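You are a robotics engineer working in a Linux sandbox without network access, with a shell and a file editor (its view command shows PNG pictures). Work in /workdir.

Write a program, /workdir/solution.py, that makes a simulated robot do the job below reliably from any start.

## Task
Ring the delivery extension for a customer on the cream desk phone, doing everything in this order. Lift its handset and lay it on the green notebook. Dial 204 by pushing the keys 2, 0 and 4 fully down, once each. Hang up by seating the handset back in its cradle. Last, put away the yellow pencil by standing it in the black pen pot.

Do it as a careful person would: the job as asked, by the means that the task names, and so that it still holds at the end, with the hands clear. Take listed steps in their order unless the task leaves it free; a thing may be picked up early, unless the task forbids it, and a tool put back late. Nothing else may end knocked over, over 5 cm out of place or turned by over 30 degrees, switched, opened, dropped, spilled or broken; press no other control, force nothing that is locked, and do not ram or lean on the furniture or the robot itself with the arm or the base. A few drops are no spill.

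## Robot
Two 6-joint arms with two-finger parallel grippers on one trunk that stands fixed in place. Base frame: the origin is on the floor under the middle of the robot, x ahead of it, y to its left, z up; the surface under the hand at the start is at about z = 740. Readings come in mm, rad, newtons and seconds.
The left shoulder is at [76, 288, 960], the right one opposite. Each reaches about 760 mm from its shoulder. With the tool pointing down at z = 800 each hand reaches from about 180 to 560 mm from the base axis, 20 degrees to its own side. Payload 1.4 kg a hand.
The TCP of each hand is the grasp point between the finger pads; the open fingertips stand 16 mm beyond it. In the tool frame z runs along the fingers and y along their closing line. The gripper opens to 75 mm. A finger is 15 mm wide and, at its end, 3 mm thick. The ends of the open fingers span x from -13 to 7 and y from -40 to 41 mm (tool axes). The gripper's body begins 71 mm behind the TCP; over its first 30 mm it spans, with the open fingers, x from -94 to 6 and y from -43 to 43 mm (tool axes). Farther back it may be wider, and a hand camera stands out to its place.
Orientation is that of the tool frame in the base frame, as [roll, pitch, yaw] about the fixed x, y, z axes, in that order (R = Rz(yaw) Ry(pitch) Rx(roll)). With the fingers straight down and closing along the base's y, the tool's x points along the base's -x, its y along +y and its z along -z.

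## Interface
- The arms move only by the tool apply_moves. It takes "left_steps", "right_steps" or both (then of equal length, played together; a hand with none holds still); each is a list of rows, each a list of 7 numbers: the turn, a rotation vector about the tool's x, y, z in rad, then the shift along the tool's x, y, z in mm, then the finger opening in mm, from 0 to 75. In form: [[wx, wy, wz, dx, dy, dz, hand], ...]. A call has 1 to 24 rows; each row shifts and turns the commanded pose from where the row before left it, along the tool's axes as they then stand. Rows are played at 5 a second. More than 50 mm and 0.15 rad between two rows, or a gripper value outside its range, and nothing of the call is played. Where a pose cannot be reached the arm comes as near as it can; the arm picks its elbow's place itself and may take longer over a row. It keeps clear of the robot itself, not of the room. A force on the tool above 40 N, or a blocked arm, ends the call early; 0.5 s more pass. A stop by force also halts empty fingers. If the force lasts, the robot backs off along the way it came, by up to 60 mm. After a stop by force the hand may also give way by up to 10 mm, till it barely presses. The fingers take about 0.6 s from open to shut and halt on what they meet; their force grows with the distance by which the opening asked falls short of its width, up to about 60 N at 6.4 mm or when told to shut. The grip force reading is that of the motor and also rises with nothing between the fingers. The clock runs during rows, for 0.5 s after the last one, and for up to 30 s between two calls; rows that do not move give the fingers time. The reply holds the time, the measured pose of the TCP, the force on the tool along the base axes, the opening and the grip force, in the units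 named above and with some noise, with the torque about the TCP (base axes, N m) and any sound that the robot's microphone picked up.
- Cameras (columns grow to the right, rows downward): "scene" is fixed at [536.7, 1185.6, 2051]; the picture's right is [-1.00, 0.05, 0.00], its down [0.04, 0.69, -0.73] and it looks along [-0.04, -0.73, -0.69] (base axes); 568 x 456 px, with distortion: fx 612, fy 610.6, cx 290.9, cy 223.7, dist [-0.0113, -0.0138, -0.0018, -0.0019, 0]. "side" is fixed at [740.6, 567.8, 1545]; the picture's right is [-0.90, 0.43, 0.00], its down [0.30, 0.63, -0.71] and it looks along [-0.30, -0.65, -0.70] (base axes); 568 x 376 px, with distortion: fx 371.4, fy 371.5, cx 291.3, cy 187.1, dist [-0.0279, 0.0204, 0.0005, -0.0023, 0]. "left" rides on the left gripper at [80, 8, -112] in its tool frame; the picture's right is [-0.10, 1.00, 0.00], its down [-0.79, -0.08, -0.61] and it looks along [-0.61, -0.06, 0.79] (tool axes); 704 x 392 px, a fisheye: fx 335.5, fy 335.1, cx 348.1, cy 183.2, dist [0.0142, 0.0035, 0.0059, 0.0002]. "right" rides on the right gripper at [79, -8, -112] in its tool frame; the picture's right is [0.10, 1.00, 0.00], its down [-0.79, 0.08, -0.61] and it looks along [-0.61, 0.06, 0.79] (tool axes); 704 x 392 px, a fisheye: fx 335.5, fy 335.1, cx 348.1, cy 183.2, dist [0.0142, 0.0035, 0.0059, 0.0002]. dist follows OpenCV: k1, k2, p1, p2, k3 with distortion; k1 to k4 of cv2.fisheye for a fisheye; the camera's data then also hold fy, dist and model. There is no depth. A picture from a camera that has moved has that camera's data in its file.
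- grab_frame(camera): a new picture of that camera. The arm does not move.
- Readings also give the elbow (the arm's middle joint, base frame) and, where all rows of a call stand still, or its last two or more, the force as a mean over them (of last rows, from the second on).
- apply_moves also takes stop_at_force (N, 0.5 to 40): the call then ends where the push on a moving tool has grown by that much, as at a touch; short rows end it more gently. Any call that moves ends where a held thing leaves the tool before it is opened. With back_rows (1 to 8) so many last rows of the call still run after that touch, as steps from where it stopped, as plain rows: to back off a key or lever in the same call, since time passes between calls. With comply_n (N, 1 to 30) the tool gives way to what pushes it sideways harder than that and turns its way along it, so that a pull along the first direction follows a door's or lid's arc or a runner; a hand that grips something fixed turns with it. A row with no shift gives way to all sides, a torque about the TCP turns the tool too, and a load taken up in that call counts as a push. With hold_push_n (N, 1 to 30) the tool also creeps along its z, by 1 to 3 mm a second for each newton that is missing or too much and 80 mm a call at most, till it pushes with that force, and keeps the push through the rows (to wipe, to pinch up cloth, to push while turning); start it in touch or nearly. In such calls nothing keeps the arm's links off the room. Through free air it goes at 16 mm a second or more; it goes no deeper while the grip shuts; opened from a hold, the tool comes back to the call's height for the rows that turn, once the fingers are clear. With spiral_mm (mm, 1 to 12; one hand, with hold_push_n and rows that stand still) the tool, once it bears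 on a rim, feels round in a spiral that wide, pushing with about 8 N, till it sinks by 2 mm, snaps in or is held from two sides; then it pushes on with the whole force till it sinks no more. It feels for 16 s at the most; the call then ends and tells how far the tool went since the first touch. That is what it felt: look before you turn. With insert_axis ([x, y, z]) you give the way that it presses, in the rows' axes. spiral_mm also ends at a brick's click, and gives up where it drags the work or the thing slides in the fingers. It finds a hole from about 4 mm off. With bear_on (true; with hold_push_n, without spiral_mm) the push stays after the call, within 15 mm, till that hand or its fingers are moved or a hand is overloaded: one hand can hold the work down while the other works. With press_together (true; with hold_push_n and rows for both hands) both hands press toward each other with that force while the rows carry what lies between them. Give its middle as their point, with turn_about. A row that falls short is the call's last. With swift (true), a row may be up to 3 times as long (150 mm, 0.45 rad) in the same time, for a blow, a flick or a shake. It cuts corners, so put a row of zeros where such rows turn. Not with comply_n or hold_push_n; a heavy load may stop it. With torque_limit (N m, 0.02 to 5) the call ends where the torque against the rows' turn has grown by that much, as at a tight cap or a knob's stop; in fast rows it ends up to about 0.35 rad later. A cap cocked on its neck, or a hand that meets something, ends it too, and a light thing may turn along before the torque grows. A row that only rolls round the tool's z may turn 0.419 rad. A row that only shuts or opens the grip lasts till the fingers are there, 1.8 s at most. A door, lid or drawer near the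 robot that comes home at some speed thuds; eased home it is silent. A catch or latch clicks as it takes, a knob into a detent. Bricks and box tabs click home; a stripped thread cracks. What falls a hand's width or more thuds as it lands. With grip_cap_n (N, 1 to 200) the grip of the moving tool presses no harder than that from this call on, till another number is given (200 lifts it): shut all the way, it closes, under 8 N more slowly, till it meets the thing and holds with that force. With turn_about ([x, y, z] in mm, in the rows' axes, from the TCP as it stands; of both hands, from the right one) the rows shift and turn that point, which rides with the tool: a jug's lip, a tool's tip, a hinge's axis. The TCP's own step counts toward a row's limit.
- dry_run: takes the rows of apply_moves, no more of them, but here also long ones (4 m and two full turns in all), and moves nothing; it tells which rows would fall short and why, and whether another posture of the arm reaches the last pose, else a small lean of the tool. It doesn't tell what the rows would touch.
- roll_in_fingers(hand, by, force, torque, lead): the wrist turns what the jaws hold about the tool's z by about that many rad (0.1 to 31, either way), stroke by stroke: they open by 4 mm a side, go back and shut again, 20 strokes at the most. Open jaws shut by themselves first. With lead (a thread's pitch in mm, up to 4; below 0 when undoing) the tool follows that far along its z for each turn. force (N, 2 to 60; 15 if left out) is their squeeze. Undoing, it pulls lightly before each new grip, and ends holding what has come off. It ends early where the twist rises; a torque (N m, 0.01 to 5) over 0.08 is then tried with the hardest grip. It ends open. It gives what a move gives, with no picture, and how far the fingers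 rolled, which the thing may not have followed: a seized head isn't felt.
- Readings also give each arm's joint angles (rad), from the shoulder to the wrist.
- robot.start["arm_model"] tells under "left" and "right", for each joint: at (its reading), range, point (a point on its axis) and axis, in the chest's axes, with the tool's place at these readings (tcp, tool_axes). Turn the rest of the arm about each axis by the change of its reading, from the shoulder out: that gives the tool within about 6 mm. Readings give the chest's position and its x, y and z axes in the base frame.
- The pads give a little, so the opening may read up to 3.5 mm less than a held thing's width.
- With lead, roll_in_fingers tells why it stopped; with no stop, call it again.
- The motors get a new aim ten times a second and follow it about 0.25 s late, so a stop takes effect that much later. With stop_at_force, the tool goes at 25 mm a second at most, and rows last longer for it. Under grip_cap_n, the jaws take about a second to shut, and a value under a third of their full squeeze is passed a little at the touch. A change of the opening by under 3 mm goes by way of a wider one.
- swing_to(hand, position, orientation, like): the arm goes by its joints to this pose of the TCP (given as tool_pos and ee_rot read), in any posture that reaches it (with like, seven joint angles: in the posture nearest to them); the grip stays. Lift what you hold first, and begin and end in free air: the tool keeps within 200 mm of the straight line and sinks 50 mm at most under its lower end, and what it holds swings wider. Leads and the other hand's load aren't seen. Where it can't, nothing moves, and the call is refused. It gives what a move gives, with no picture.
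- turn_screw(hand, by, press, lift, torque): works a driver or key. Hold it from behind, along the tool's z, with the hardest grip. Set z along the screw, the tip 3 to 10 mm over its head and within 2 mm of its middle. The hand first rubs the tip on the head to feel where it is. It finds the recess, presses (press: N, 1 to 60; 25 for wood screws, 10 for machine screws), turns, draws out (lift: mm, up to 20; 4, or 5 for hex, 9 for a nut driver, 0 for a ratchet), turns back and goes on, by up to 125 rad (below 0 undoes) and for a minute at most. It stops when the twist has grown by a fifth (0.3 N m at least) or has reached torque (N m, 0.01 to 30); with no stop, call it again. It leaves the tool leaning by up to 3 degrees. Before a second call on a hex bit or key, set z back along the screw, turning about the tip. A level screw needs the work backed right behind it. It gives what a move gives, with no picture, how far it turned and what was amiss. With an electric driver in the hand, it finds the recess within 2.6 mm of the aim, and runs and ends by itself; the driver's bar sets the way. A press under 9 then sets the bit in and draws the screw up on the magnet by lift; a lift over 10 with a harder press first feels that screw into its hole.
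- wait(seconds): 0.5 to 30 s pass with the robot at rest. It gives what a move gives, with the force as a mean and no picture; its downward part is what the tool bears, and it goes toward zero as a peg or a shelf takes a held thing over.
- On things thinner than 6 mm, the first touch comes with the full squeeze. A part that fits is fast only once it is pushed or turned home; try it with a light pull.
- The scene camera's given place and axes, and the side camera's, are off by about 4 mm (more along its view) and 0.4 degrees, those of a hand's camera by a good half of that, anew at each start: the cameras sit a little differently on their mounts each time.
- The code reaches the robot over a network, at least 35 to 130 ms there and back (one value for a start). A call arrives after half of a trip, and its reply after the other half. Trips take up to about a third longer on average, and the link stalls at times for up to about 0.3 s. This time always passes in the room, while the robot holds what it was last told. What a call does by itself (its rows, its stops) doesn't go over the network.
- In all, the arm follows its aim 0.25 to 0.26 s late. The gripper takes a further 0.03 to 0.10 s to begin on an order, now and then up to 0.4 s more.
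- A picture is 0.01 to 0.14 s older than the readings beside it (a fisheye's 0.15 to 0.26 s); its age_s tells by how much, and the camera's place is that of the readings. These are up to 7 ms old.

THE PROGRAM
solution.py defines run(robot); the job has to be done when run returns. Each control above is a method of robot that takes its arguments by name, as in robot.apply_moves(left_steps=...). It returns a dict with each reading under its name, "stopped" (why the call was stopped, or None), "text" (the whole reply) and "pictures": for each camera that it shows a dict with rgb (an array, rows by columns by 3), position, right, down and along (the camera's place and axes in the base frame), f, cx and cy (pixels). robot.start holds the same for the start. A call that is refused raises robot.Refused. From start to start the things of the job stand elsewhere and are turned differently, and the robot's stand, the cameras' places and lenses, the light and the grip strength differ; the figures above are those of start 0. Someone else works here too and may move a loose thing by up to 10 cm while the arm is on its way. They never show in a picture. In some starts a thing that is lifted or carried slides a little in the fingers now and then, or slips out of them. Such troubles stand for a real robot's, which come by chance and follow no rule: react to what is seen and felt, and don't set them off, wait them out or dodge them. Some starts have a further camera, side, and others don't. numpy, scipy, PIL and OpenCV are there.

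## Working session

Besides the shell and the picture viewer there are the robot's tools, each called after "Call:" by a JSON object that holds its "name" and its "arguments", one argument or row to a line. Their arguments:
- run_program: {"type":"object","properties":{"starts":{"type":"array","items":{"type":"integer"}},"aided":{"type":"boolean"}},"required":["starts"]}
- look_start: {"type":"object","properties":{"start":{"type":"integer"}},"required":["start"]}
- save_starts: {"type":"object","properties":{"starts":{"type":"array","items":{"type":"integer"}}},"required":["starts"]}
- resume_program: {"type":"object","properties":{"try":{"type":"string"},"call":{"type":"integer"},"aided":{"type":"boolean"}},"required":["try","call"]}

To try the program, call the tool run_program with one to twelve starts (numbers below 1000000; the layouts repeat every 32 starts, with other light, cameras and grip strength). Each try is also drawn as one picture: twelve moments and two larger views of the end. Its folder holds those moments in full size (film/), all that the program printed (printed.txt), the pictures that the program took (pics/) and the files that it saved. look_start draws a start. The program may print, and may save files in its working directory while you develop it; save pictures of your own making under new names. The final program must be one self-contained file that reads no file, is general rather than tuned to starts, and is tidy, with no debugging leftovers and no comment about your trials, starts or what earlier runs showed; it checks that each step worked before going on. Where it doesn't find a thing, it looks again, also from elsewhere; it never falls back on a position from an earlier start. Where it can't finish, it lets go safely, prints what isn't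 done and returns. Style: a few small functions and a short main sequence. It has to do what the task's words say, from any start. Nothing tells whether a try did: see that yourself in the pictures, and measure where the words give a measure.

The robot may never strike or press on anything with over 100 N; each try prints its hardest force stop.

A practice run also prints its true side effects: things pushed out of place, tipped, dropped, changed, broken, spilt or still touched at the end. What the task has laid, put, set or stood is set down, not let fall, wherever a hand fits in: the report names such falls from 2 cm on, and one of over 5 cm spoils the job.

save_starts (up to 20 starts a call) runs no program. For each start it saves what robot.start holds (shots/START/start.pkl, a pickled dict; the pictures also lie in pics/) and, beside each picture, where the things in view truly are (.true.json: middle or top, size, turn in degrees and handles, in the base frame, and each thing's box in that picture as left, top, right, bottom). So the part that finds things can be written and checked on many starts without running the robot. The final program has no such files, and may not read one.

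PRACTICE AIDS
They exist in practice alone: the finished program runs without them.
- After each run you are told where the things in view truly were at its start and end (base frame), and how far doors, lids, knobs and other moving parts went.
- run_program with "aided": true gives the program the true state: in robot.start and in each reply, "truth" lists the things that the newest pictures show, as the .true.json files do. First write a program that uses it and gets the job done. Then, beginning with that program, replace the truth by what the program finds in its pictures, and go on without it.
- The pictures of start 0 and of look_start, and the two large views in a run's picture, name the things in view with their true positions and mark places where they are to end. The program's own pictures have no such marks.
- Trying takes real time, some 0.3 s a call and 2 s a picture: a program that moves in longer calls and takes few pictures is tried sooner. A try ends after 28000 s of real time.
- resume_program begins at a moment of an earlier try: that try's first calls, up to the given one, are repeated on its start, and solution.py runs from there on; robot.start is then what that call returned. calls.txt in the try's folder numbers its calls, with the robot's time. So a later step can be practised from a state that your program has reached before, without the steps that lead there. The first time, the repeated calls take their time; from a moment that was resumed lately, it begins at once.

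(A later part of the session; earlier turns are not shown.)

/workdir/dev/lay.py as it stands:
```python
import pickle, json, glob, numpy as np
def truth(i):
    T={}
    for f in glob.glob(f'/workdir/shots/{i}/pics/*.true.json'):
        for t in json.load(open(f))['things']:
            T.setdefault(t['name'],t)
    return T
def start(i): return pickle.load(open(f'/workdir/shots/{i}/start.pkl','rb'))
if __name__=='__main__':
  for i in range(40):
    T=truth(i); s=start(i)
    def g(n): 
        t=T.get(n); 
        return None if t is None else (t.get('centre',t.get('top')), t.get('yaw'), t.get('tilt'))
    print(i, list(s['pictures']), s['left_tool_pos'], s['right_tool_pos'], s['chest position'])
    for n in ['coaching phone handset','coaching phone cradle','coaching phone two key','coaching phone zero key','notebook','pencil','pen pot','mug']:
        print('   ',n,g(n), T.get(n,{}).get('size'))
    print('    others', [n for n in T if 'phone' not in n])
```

View /workdir/dev/m_scene0.png

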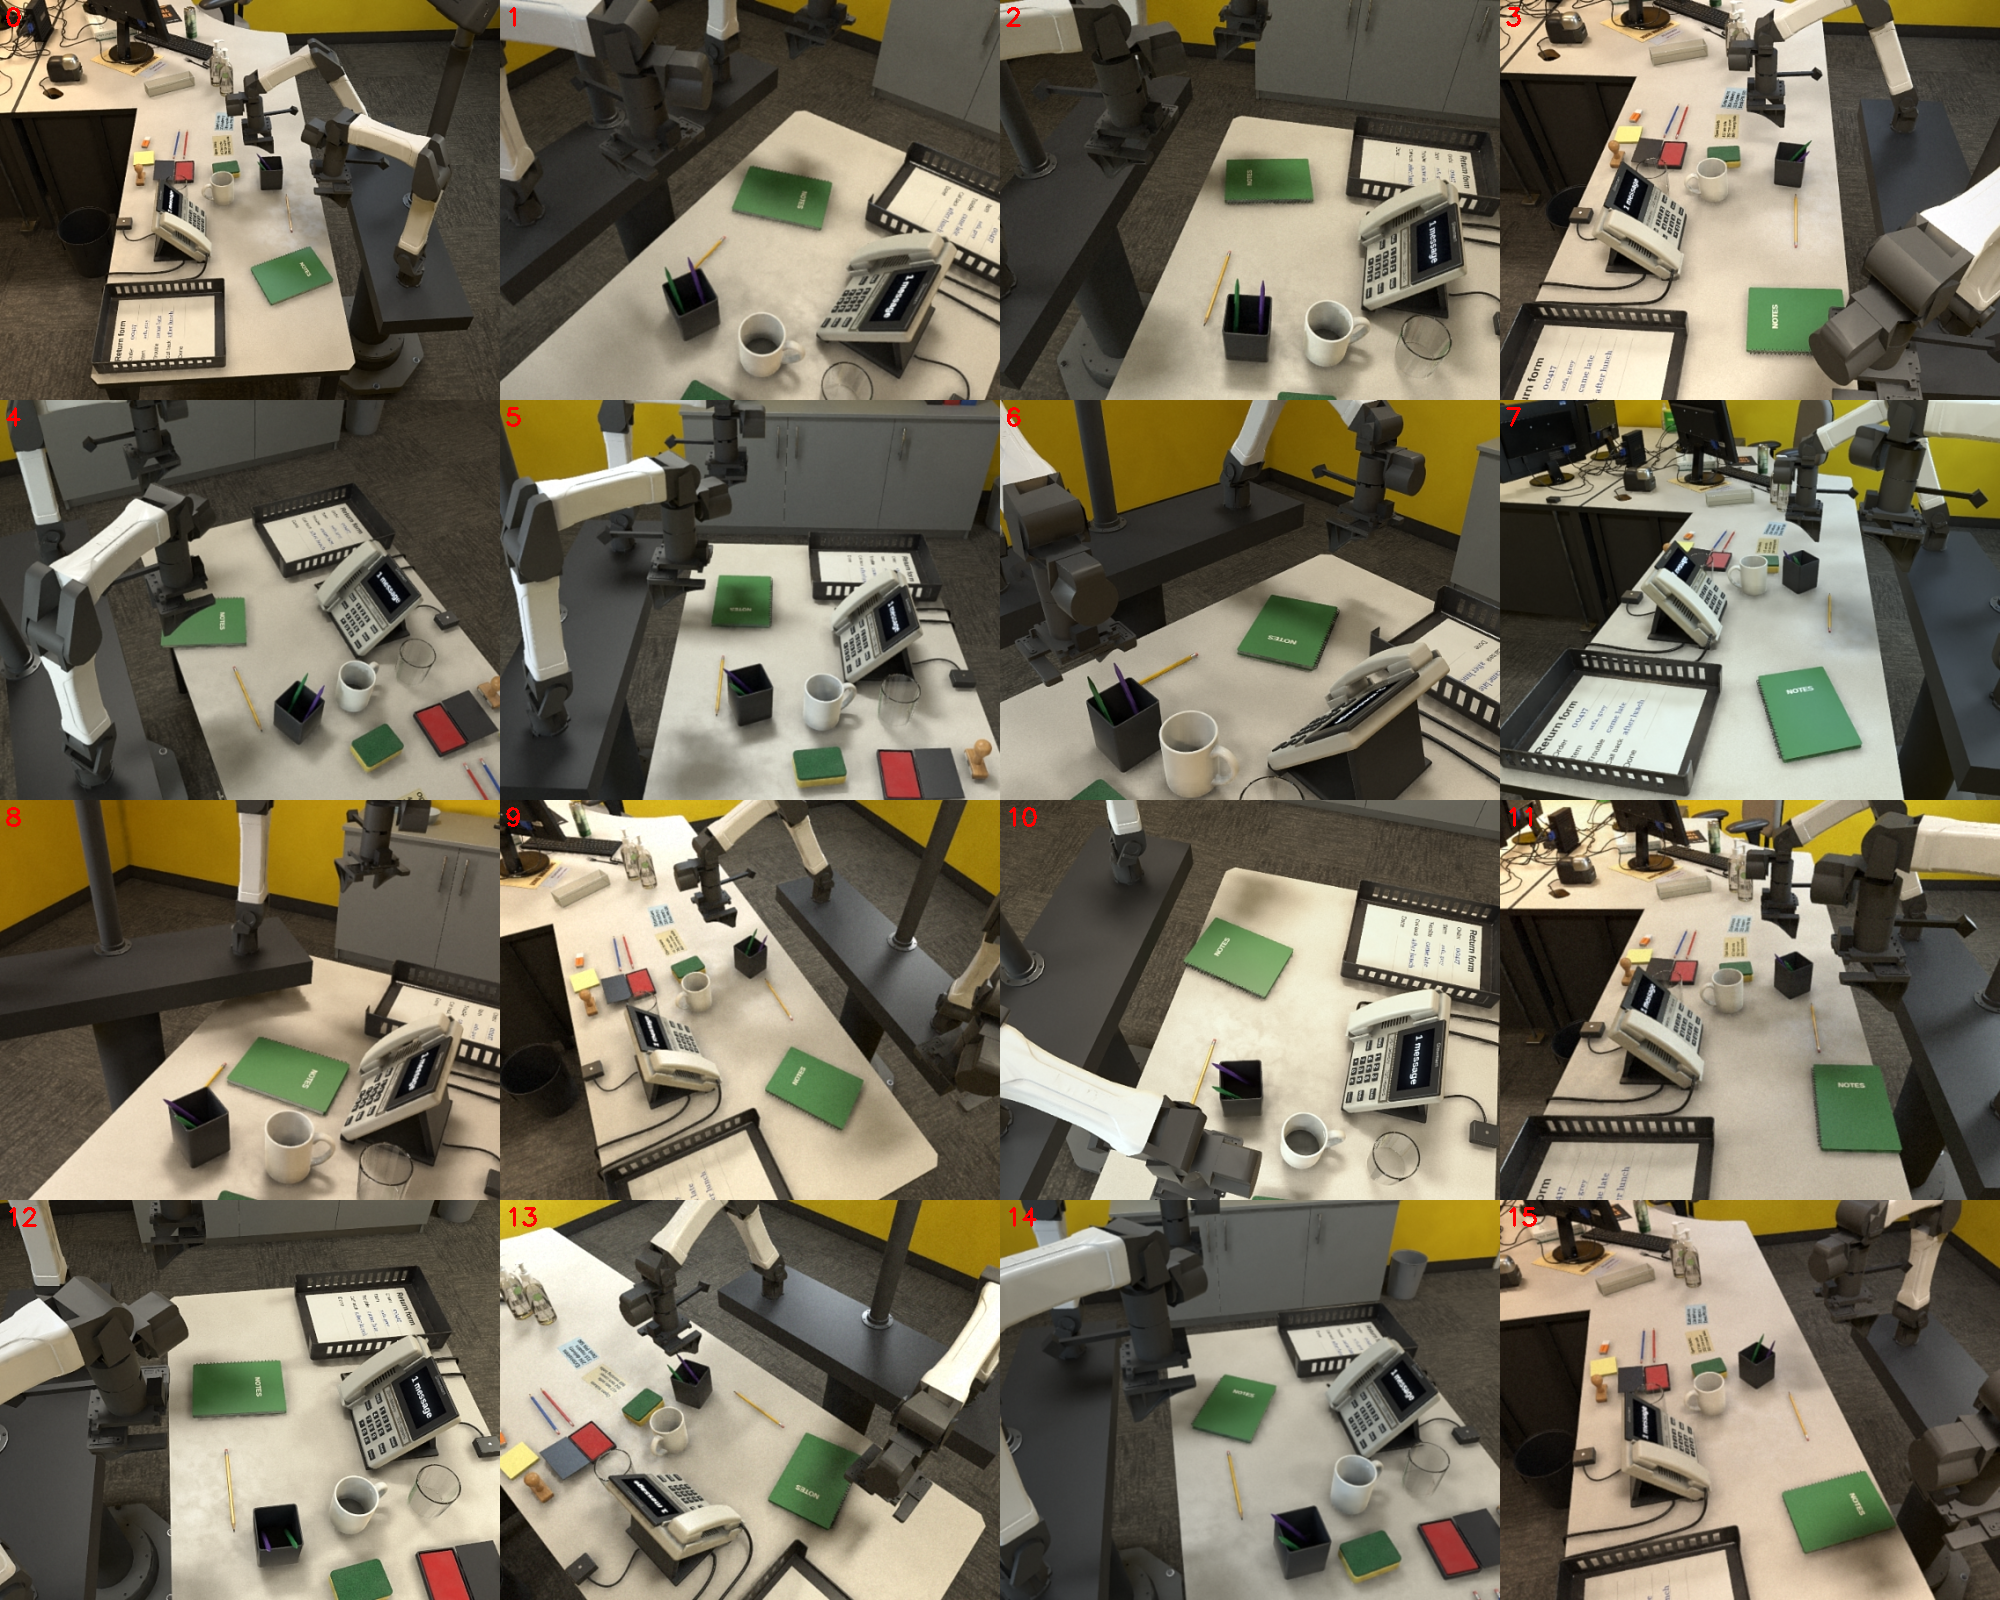

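View /workdir/dev/m_scene1.png

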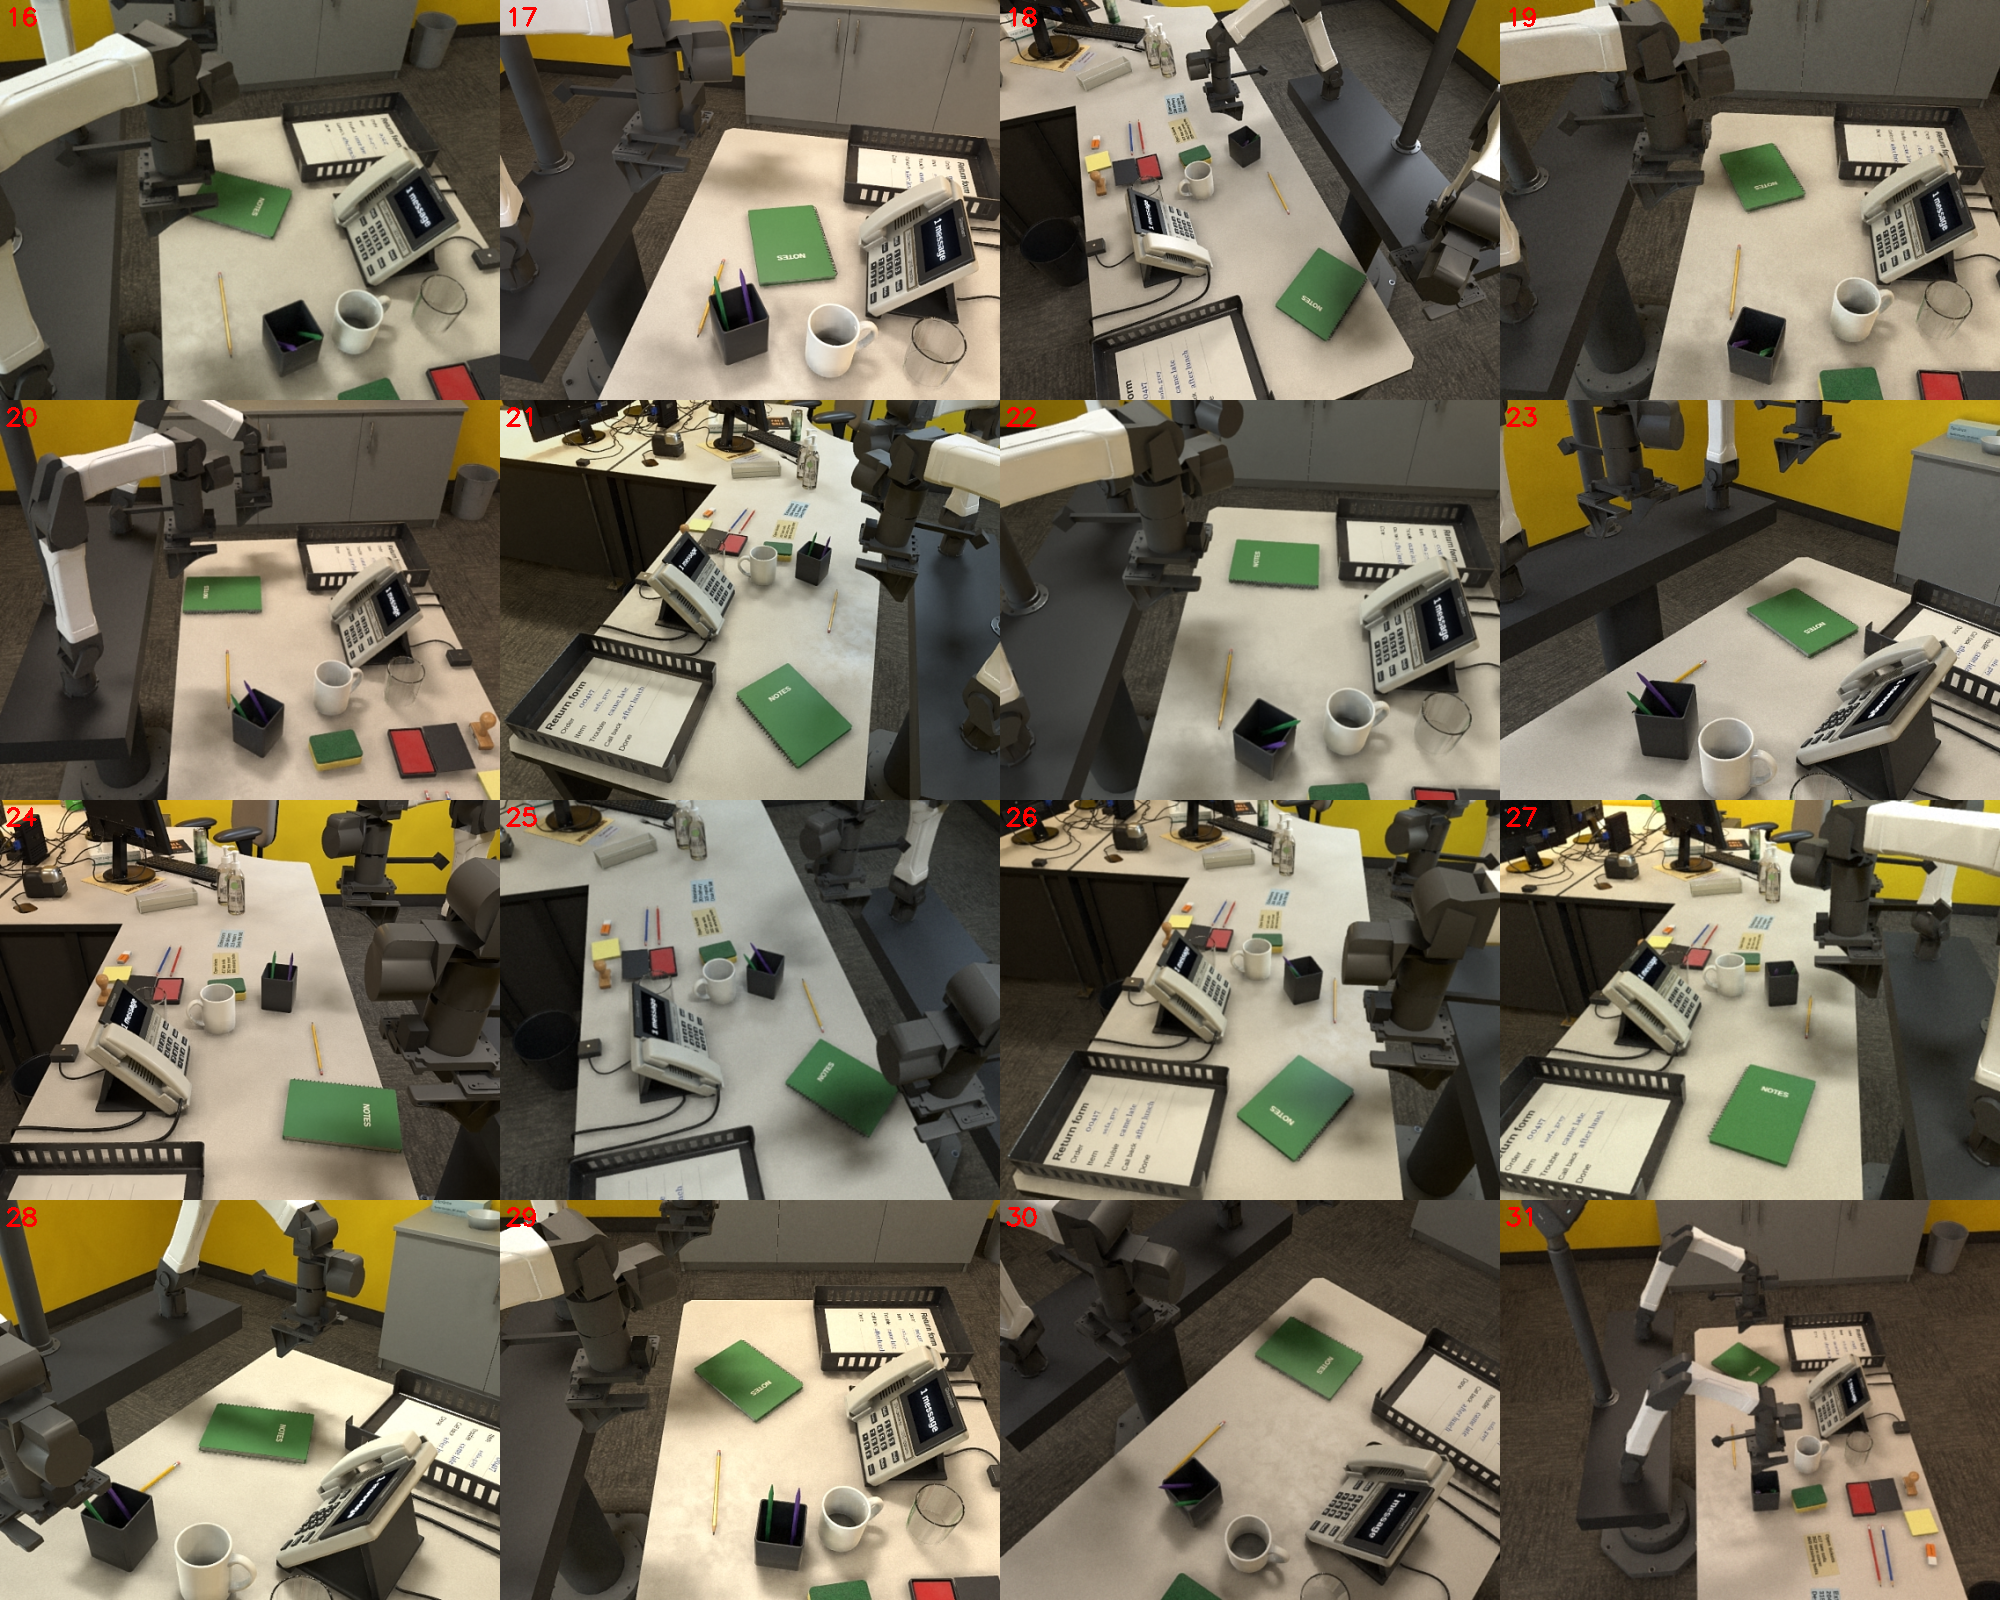

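```bash
cd /workdir/dev; cat > crop.py <<'E'
from lay import *
import cv2
ims=[]
for i in [24,7,28,10,12,3,21,23]:
    s=start(i); p=s['pictures']['scene']
    T=json.load(open(f'/workdir/shots/{i}/pics/000_scene.true.json'))['things']
    b=[t for t in T if t['name']=='coaching phone handset'][0]
    c=np.array(b['centre'])+[0,-60,-20]-p['position']
    u=p['f']*(c@p['right'])/(c@p['along'])+p['cx']; v=p['f']*(c@p['down'])/(c@p['along'])+p['cy']
    r=p['f']*170/(c@p['along'])
    k=250/r
    M=np.array([[k,0,250-k*u],[0,k,250-k*v]])
    ims.append(cv2.warpAffine(p['rgb'][...,::-1],M,(500,500),flags=cv2.INTER_CUBIC))
    print(i,p['rgb'].shape,p['f'])
cv2.imwrite('c.png',np.vstack([np.hstack(ims[:4]),np.hstack(ims[4:])]))
for i in range(40):
    s=start(i)
    print(i,[(c,p['rgb'].shape[:2],round(p['f']),p['model']) for c,p in s['pictures'].items()])
E
python3 crop.py
```

```text
24 (456, 568, 3) 545.9
7 (456, 568, 3) 449.4
28 (456, 568, 3) 612.0
10 (456, 568, 3) 572.2
12 (456, 568, 3) 540.2
3 (456, 568, 3) 511.9
21 (456, 568, 3) 457.2
23 (456, 568, 3) 559.2
0 [('scene', (456, 568), 612, 'radial'), ('right', (392, 704), 336, 'fisheye'), ('left', (392, 704), 336, 'fisheye'), ('side', (376, 568), 371, 'radial')]
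1 [('scene', (456, 568), 524, 'radial'), ('right', (392, 704), 336, 'fisheye'), ('left', (392, 704), 336, 'fisheye'), ('side', (376, 568), 398, 'radial')]
2 [('scene', (456, 568), 526, 'radial'), ('right', (392, 704), 336, 'fisheye'), ('left', (392, 704), 336, 'fisheye'), ('side', (376, 568), 367, 'radial')]
3 [('scene', (456, 568), 512, 'radial'), ('right', (392, 704), 336, 'fisheye'), ('left', (392, 704), 336, 'fisheye'), ('side', (376, 568), 494, 'radial')]
4 [('scene', (456, 568), 612, 'radial'), ('right', (392, 704), 336, 'fisheye'), ('left', (392, 704), 336, 'fisheye'), ('side', (376, 568), 494, 'radial')]
5 [('scene', (456, 568), 612, 'radial'), ('right', (392, 704), 336, 'fisheye'), ('left', (392, 704), 336, 'fisheye'), ('side', (376, 568), 384, 'radial')]
6 [('scene', (456, 568), 612, 'radial'), ('right', (392, 704), 336, 'fisheye'), ('left', (392, 704), 336, 'fisheye'), ('side', (376, 568), 494, 'radial')]
7 [('scene', (456, 568), 449, 'radial'), ('right', (392, 704), 336, 'fisheye'), ('left', (392, 704), 336, 'fisheye'), ('side', (376, 568), 494, 'radial')]
8 [('scene', (456, 568), 612, 'radial'), ('right', (392, 704), 336, 'fisheye'), ('left', (392, 704), 336, 'fisheye'), ('side', (376, 568), 494, 'radial')]
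9 [('scene', (456, 568), 442, 'radial'), ('right', (392, 704), 336, 'fisheye'), ('left', (392, 704), 336, 'fisheye'), ('side', (376, 568), 494, 'radial')]
10 [('scene', (456, 568), 572, 'radial'), ('right', (392, 704), 336, 'fisheye'), ('left', (392, 704), 336, 'fisheye'), ('side', (376, 568), 444, 'radial')]
11 [('scene', (456, 568), 460, 'radial'), ('right', (392, 704), 336, 'fisheye'), ('left', (392, 704), 336, 'fisheye'), ('side', (376, 568), 494, 'radial')]
12 [('scene', (456, 568), 540, 'radial'), ('right', (392, 704), 336, 'fisheye'), ('left', (392, 704), 336, 'fisheye'), ('side', (376, 568), 411, 'radial')]
13 [('scene', (456, 568), 475, 'radial'), ('right', (392, 704), 336, 'fisheye'), ('left', (392, 704), 336, 'fisheye'), ('side', (376, 568), 494, 'radial')]
14 [('scene', (456, 568), 498, 'radial'), ('right', (392, 704), 336, 'fisheye'), ('left', (392, 704), 336, 'fisheye'), ('side', (376, 568), 366, 'radial')]
15 [('scene', (456, 568), 477, 'radial'), ('right', (392, 704), 336, 'fisheye'), ('left', (392, 704), 336, 'fisheye'), ('side', (376, 568), 494, 'radial')]
16 [('scene', (456, 568), 522, 'radial'), ('right', (392, 704), 336, 'fisheye'), ('left', (392, 704), 336, 'fisheye'), ('side', (376, 568), 373, 'radial')]
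17 [('scene', (456, 568), 523, 'radial'), ('right', (392, 704), 336, 'fisheye'), ('left', (392, 704), 336, 'fisheye'), ('side', (376, 568), 494, 'radial')]
18 [('scene', (456, 568), 434, 'radial'), ('right', (392, 704), 336, 'fisheye'), ('left', (392, 704), 336, 'fisheye'), ('side', (376, 568), 494, 'radial')]
19 [('scene', (456, 568), 535, 'radial'), ('right', (392, 704), 336, 'fisheye'), ('left', (392, 704), 336, 'fisheye'), ('side', (376, 568), 486, 'radial')]
20 [('scene', (456, 568), 612, 'radial'), ('right', (392, 704), 336, 'fisheye'), ('left', (392, 704), 336, 'fisheye'), ('side', (376, 568), 494, 'radial')]
21 [('scene', (456, 568), 457, 'radial'), ('right', (392, 704), 336, 'fisheye'), ('left', (392, 704), 336, 'fisheye'), ('side', (376, 568), 494, 'radial')]
22 [('scene', (456, 568), 553, 'radial'), ('right', (392, 704), 336, 'fisheye'), ('left', (392, 704), 336, 'fisheye'), ('side', (376, 568), 355, 'radial')]
23 [('scene', (456, 568), 559, 'radial'), ('right', (392, 704), 336, 'fisheye'), ('left', (392, 704), 336, 'fisheye'), ('side', (376, 568), 494, 'radial')]
24 [('scene', (456, 568), 546, 'radial'), ('right', (392, 704), 336, 'fisheye'), ('left', (392, 704), 336, 'fisheye'), ('side', (376, 568), 419, 'radial')]
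25 [('scene', (456, 568), 494, 'radial'), ('right', (392, 704), 336, 'fisheye'), ('left', (392, 704), 336, 'fisheye'), ('side', (376, 568), 494, 'radial')]
26 [('scene', (456, 568), 464, 'radial'), ('right', (392, 704), 336, 'fisheye'), ('left', (392, 704), 336, 'fisheye'), ('side', (376, 568), 378, 'radial')]
27 [('scene', (456, 568), 478, 'radial'), ('right', (392, 704), 336, 'fisheye'), ('left', (392, 704), 336, 'fisheye'), ('side', (376, 568), 494, 'radial')]
28 [('scene', (456, 568), 612, 'radial'), ('right', (392, 704), 336, 'fisheye'), ('left', (392, 704), 336, 'fisheye'), ('side', (376, 568), 426, 'radial')]
29 [('scene', (456, 568), 547, 'radial'), ('right', (392, 704), 336, 'fisheye'), ('left', (392, 704), 336, 'fisheye'), ('side', (376, 568), 373, 'radial')]
30 [('scene', (456, 568), 540, 'radial'), ('right', (392, 704), 336, 'fisheye'), ('left', (392, 704), 336, 'fisheye'), ('side', (376, 568), 378, 'radial')]
31 [('scene', (456, 568), 612, 'radial'), ('right', (392, 704), 336, 'fisheye'), ('left', (392, 704), 336, 'fisheye'), ('side', (376, 568), 402, 'radial')]
32 [('scene', (456, 568), 456, 'radial'), ('right', (392, 704), 336, 'fisheye'), ('left', (392, 704), 336, 'fisheye'), ('side', (376, 568), 494, 'radial')]
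33 [('scene', (456, 568), 491, 'radial'), ('right', (392, 704), 336, 'fisheye'), ('left', (392, 704), 336, 'fisheye'), ('side', (376, 568), 493, 'radial')]
34 [('scene', (456, 568), 496, 'radial'), ('right', (392, 704), 336, 'fisheye'), ('left', (392, 704), 336, 'fisheye'), ('side', (376, 568), 364, 'radial')]
35 [('scene', (456, 568), 519, 'radial'), ('right', (392, 704), 336, 'fisheye'), ('left', (392, 704), 336, 'fisheye'), ('side', (376, 568), 494, 'radial')]
36 [('scene', (456, 568), 578, 'radial'), ('right', (392, 704), 336, 'fisheye'), ('left', (392, 704), 336, 'fisheye'), ('side', (376, 568), 494, 'radial')]
37 [('scene', (456, 568), 612, 'radial'), ('right', (392, 704), 336, 'fisheye'), ('left', (392, 704), 336, 'fisheye'), ('side', (376, 568), 472, 'radial')]
38 [('scene', (456, 568), 515, 'radial'), ('right', (392, 704), 336, 'fisheye'), ('left', (392, 704), 336, 'fisheye'), ('side', (376, 568), 370, 'radial')]
39 [('scene', (456, 568), 457, 'radial'), ('right', (392, 704), 336, 'fisheye'), ('left', (392, 704), 336, 'fisheye'), ('side', (376, 568), 494, 'radial')]
```

View /workdir/dev/c.png

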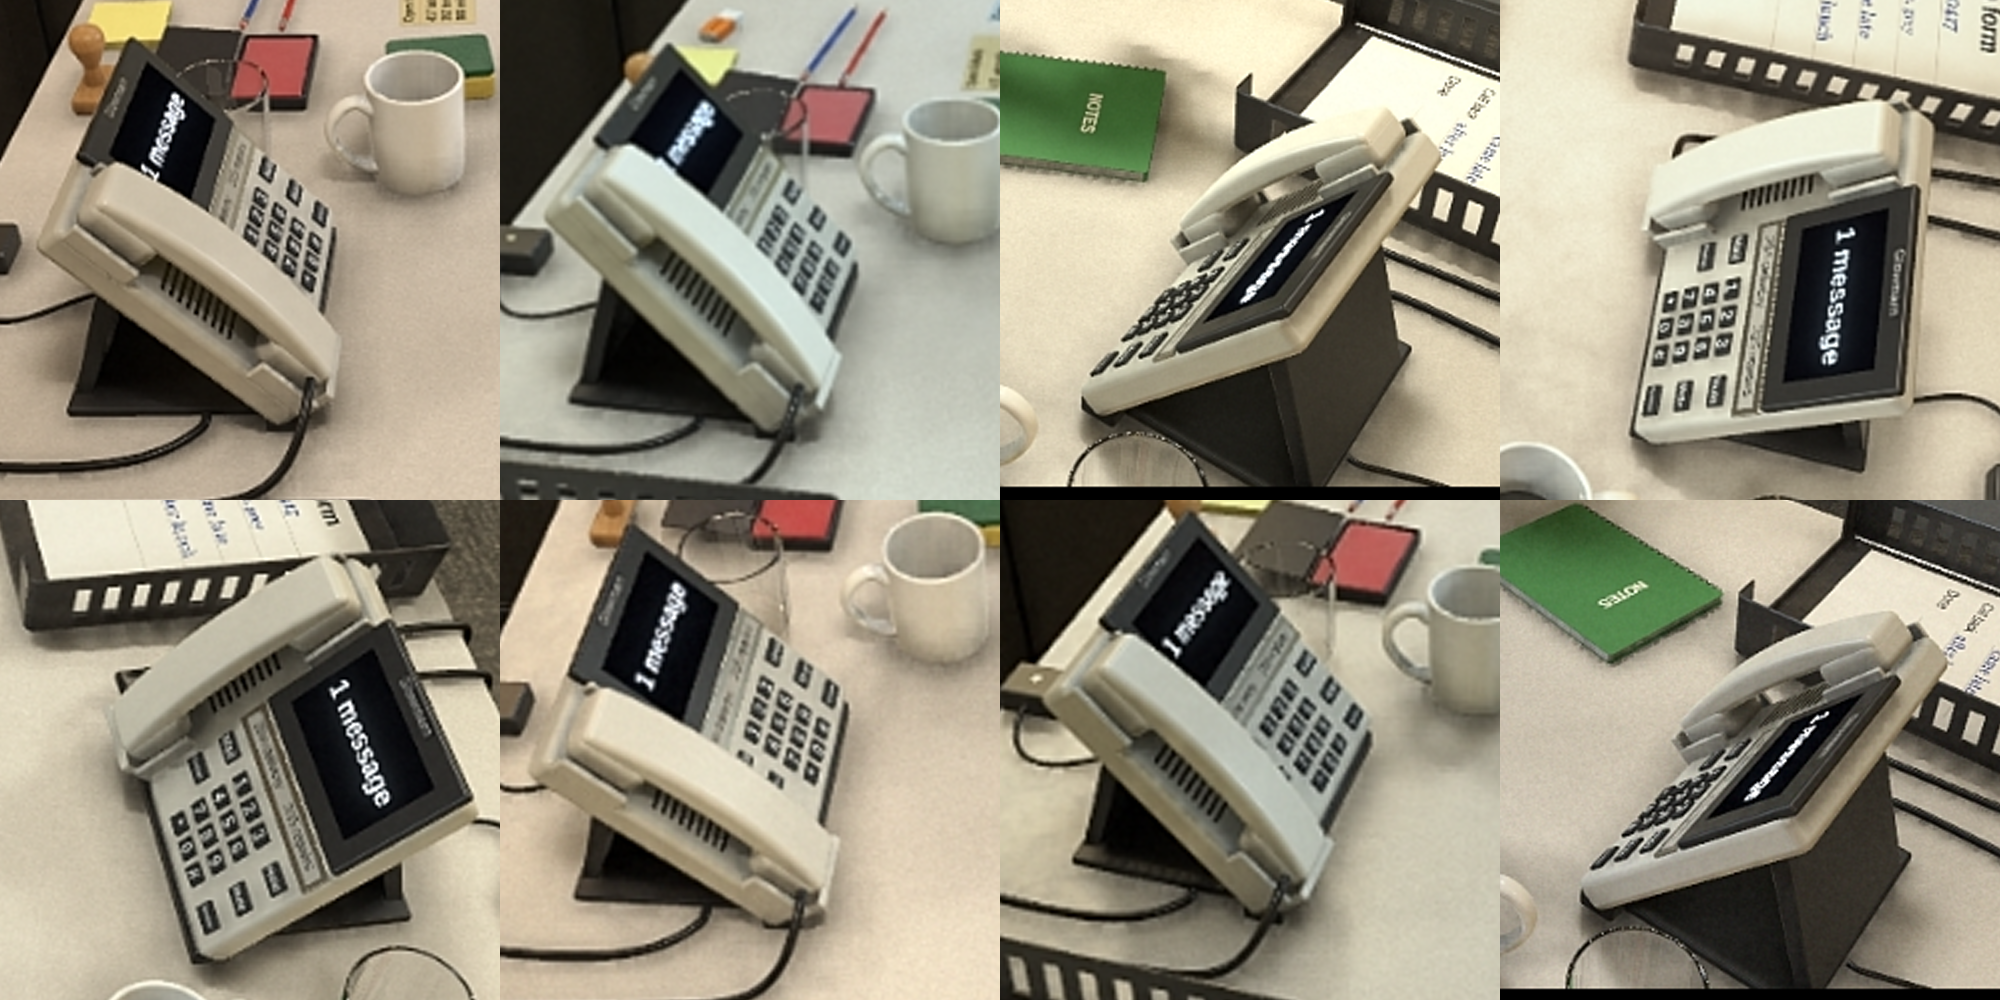

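View /workdir/dev/m_left0.png

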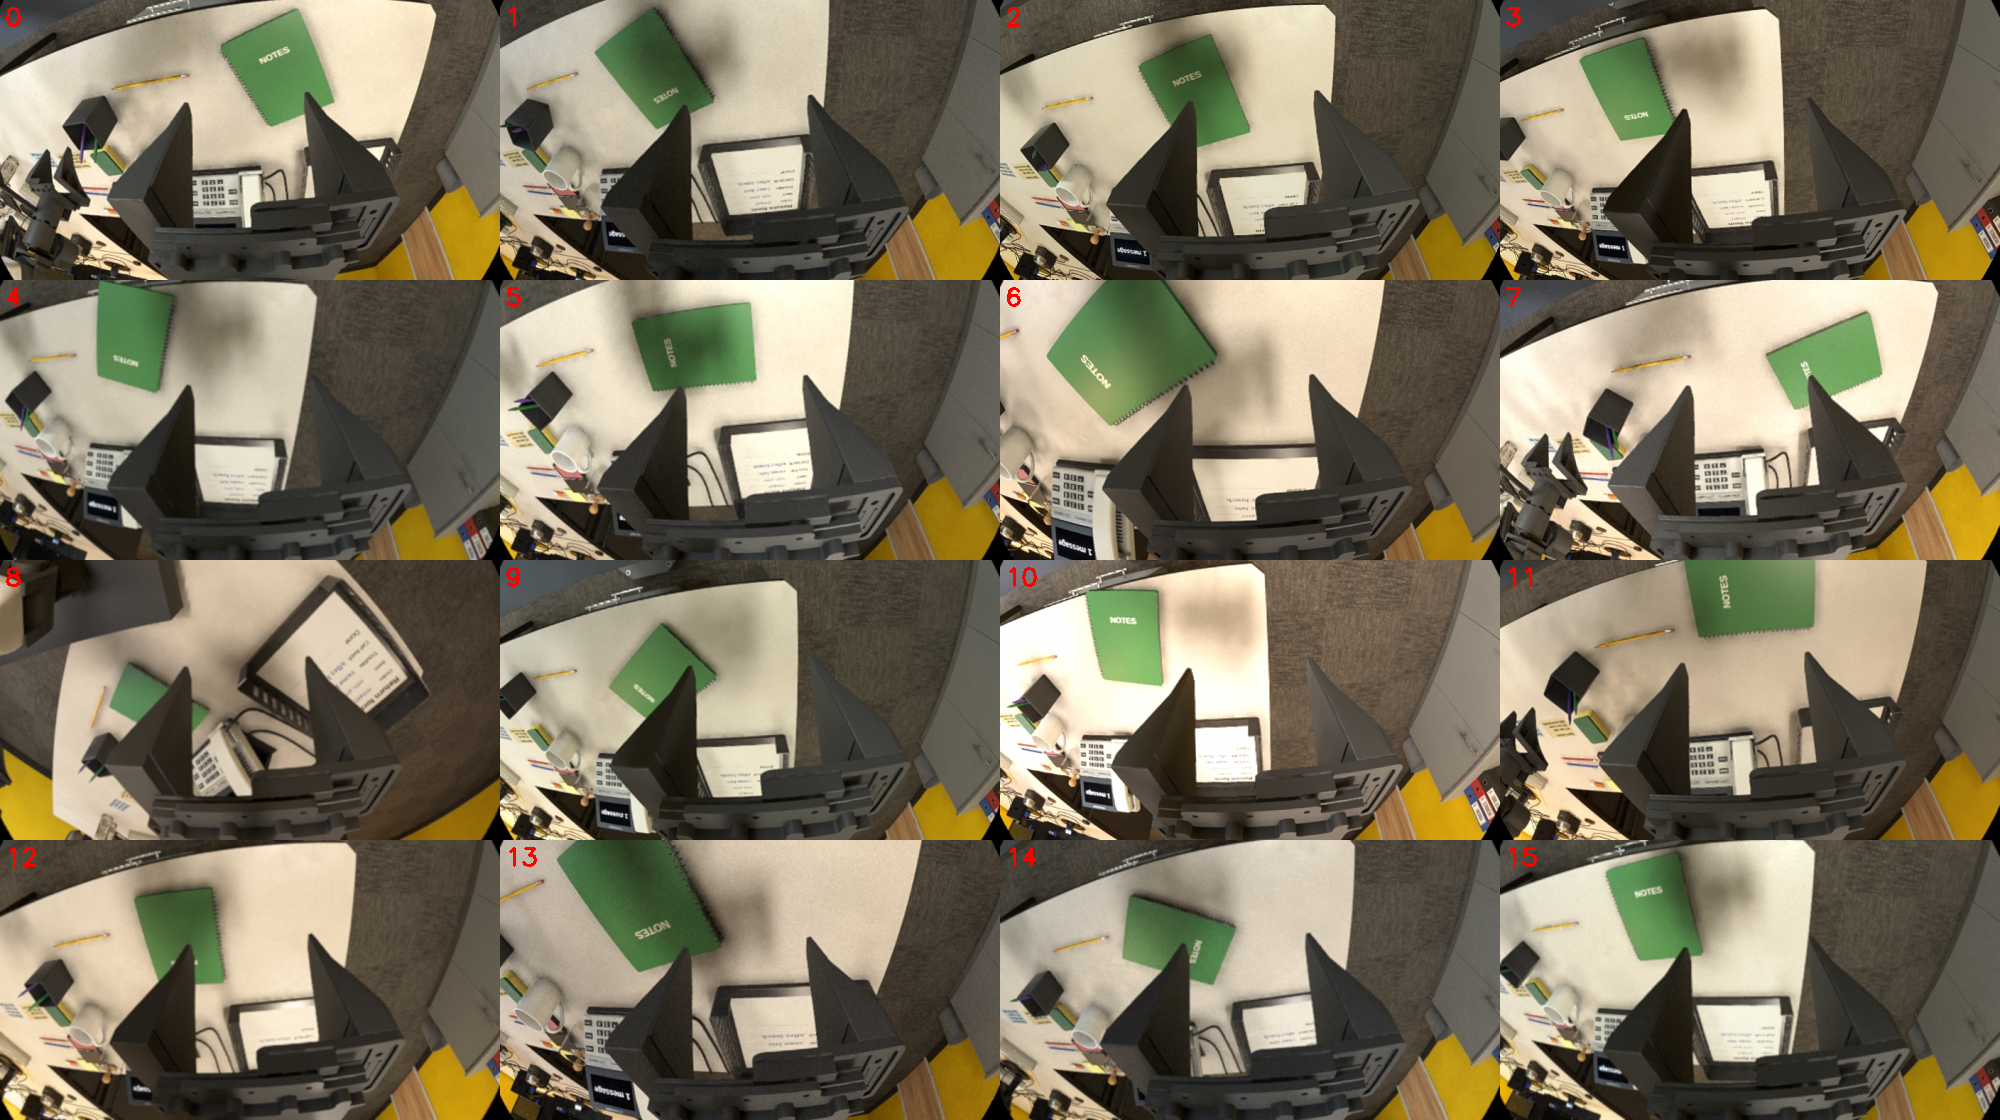

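```bash
cd /workdir/dev; cat > kin.py <<'E'
import numpy as np
from scipy.spatial.transform import Rotation as Rot
from scipy.optimize import least_squares
J=[0,1,3,4,5,6]
def rotv(v):
    v=np.asarray(v,float); a=np.linalg.norm(v)
    if a<1e-12: return np.eye(3)
    k=v/a; K=np.array([[0,-k[2],k[1]],[k[2],0,-k[0]],[-k[1],k[0],0]])
    return np.eye(3)+np.sin(a)*K+(1-np.cos(a))*K@K
def frame(R,p):
    T=np.eye(4); T[:3,:3]=R; T[:3,3]=p; return T
class Kin:
    def __init__(s,start,side):
        m=start['arm_model'][side]
        s.at=np.array(m['at'])[J]; s.rng=np.array(m['range'])[J]
        c=np.array(start['chest position'])
        s.pt=np.array(m['point'])[J]+c; s.ax=np.array(m['axis'])[J]; s.ax/=np.linalg.norm(s.ax,axis=1)[:,None]
        s.T0=frame(Rot.from_matrix(np.array(m['tool_axes']).T).as_matrix(),np.array(m['tcp'])+c)
    def fk(s,q,full=False):
        T=np.eye(4); P=[];A=[]
        for i in range(6):
            P.append(T[:3,:3]@s.pt[i]+T[:3,3]); A.append(T[:3,:3]@s.ax[i])
            R=rotv(s.ax[i]*(q[i]-s.at[i])); T=T@frame(R,s.pt[i]-R@s.pt[i])
        T=T@s.T0
        return (T,np.array(P),np.array(A)) if full else T
    def ik(s,T,q0=None,it=100):
        q=np.array(s.at if q0 is None else q0,float)
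        for _ in range(it):
            F,P,A=s.fk(q,True)
            e=np.r_[T[:3,3]-F[:3,3],200*Rot.from_matrix(T[:3,:3]@F[:3,:3].T).as_rotvec()]
            if np.linalg.norm(e)<0.05: break
            Jm=np.vstack([np.cross(A,F[:3,3]-P).T,200*A.T])
            dq=np.linalg.solve(Jm.T@Jm+100*np.eye(6),Jm.T@e)
            dq*=min(1,0.3/np.abs(dq).max())
            q=np.clip(q+dq,s.rng[:,0],s.rng[:,1])
        return q,np.linalg.norm(e)
def tool(yaw,pitch,roll=0):
    """fingers head along yaw, pitch below level; roll 0: camera underneath"""
    y,p,r=np.radians([yaw,pitch,roll])
    z=np.array([np.cos(y)*np.cos(p),np.sin(y)*np.cos(p),-np.sin(p)]); yy=np.array([-np.sin(y),np.cos(y),0])
    return np.c_[np.cross(yy,z),yy,z]@rotv([0,0,r])
E
cat > reach.py <<'E'
from lay import *; from kin import *
np.set_printoptions(precision=2,suppress=True,linewidth=160)
s=start(0); K={h:Kin(s,h) for h in ['left','right']}
for h in K:
    print(h, K[h].fk(K[h].at))
    T,P,A=K[h].fk([0,0,1.57,0,1.57,0],True); print(P,A,T)
    print([ (round(e,2),round(np.linalg.norm(K[h].fk([0,0,e,0,1.57,0],True)[1][3]-P[1]),1)) for e in [0.035,0.1,0.24,0.4,0.6,0.8,1.0]])
n=np.array([-0.766,0,0.643])
for c,yaw in [((681,139),0),((681,89),0),((681,39),0),((681,-11),0),((731,89),0),((731,39),0),((731,-11),0),((489,474),45)]:
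    Rz=rotv([0,0,np.radians(yaw)])
    p=np.array([*c,856])+Rz@n*8
    for h in K:
        out=[]
        for pitch in [0,10,20,30,40,50]:
            q,e=K[h].ik(frame(tool(yaw,pitch),p))
            out.append(f'{pitch}:{e:.0f}/{q[2]:.2f}')
        print(c,h,' '.join(out))
E
python3 reach.py
```

```text
left [[  -1.      0.      0.    238.7 ]
 [   0.      1.      0.01  134.3 ]
 [  -0.      0.01   -1.   1032.9 ]
 [   0.      0.      0.      1.  ]]
[[  60.1   299.9   919.  ]
 [  80.1   299.91  959.9 ]
 [  80.1   299.86 1223.95]
 [ 325.07  299.91 1284.08]
 [ 399.02  299.92 1323.68]
 [ 434.37  299.93 1284.16]] [[ 0.  0. -1.]
 [-0.  1.  0.]
 [-0.  1. -0.]
 [-0.  1.  0.]
 [-0. -0.  1.]
 [-1.  0. -0.]] [[   0.      0.      1.    565.4 ]
 [  -0.      1.     -0.    299.77]
 [  -1.     -0.      0.   1240.25]
 [   0.      0.      0.      1.  ]]
[(0.04, np.float64(513.6)), (0.1, np.float64(515.0)), (0.24, np.float64(516.3)), (0.4, np.float64(514.6)), (0.6, np.float64(508.0)), (0.8, np.float64(496.2)), (1.0, np.float64(479.5))]
right [[  -1.     -0.01    0.    398.2 ]
 [  -0.01    1.     -0.01 -300.1 ]
 [  -0.     -0.01   -1.    883.5 ]
 [   0.      0.      0.      1.  ]]
[[  60.1  -300.1   919.  ]
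 [  80.1  -300.07  959.9 ]
 [  80.09 -300.07 1223.89]
 [ 325.04 -300.07 1284.1 ]
 [ 398.99 -300.1  1323.63]
 [ 434.35 -300.03 1284.19]] [[ 0.  0.  1.]
 [-0.  1.  0.]
 [-0.  1. -0.]
 [-0.  1.  0.]
 [ 0.  0. -1.]
 [ 1.  0.  0.]] [[   0.     -0.      1.    565.39]
 [  -0.      1.      0.   -299.91]
 [  -1.     -0.      0.   1240.3 ]
 [   0.      0.      0.      1.  ]]
[(0.04, np.float64(513.5)), (0.1, np.float64(515.0)), (0.24, np.float64(516.2)), (0.4, np.float64(514.6)), (0.6, np.float64(507.9)), (0.8, np.float64(496.2)), (1.0, np.float64(479.5))]
(681, 139) left 0:0/1.69 10:0/1.65 20:0/1.53 30:0/1.35 40:0/1.06 50:0/0.51
(681, 139) right 0:21/0.34 10:25/0.03 20:39/0.33 30:57/0.10 40:76/0.03 50:99/0.03
(681, 89) left 0:0/1.58 10:0/1.53 20:0/1.41 30:0/1.20 40:0/0.87 50:11/0.14
(681, 89) right 0:0/0.70 10:0/0.57 20:10/0.38 30:30/0.13 40:51/0.03 50:75/0.03
(681, 39) left 0:0/1.42 10:0/1.38 20:0/1.24 30:0/1.00 40:0/0.49 50:25/0.05
(681, 39) right 0:0/1.08 10:0/1.01 20:0/0.81 30:4/0.30 40:29/0.03 50:53/0.47
(681, -11) left 0:0/1.22 10:0/1.17 20:0/1.00 30:0/0.65 40:18/0.15 50:43/0.03
(681, -11) right 0:0/1.32 10:0/1.27 20:0/1.12 30:0/0.83 40:9/0.09 50:33/0.48
(731, 89) left 0:0/1.26 10:0/1.20 20:0/1.03 30:0/0.69 40:16/0.04 50:44/0.03
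(731, 89) right 0:26/0.33 10:29/0.49 20:45/0.16 30:61/0.03 40:85/0.38 50:104/0.46
(731, 39) left 0:0/1.08 10:0/1.00 20:0/0.79 30:6/0.36 40:33/0.09 50:58/0.03
(731, 39) right 0:0/0.50 10:2/0.24 20:18/0.03 30:38/0.03 40:58/0.50 50:86/0.43
(731, -11) left 0:0/0.80 10:0/0.68 20:5/0.15 30:24/0.50 40:50/0.03 50:76/0.33
(731, -11) right 0:0/0.94 10:0/0.85 20:0/0.54 30:17/0.03 40:41/0.46 50:68/0.43
(489, 474) left 0:36/2.49 10:0/2.47 20:0/2.39 30:0/2.26 40:0/2.10 50:0/1.91
(489, 474) right 0:112/0.38 10:119/0.19 20:128/0.05 30:140/0.50 40:165/0.42 50:189/0.35
```

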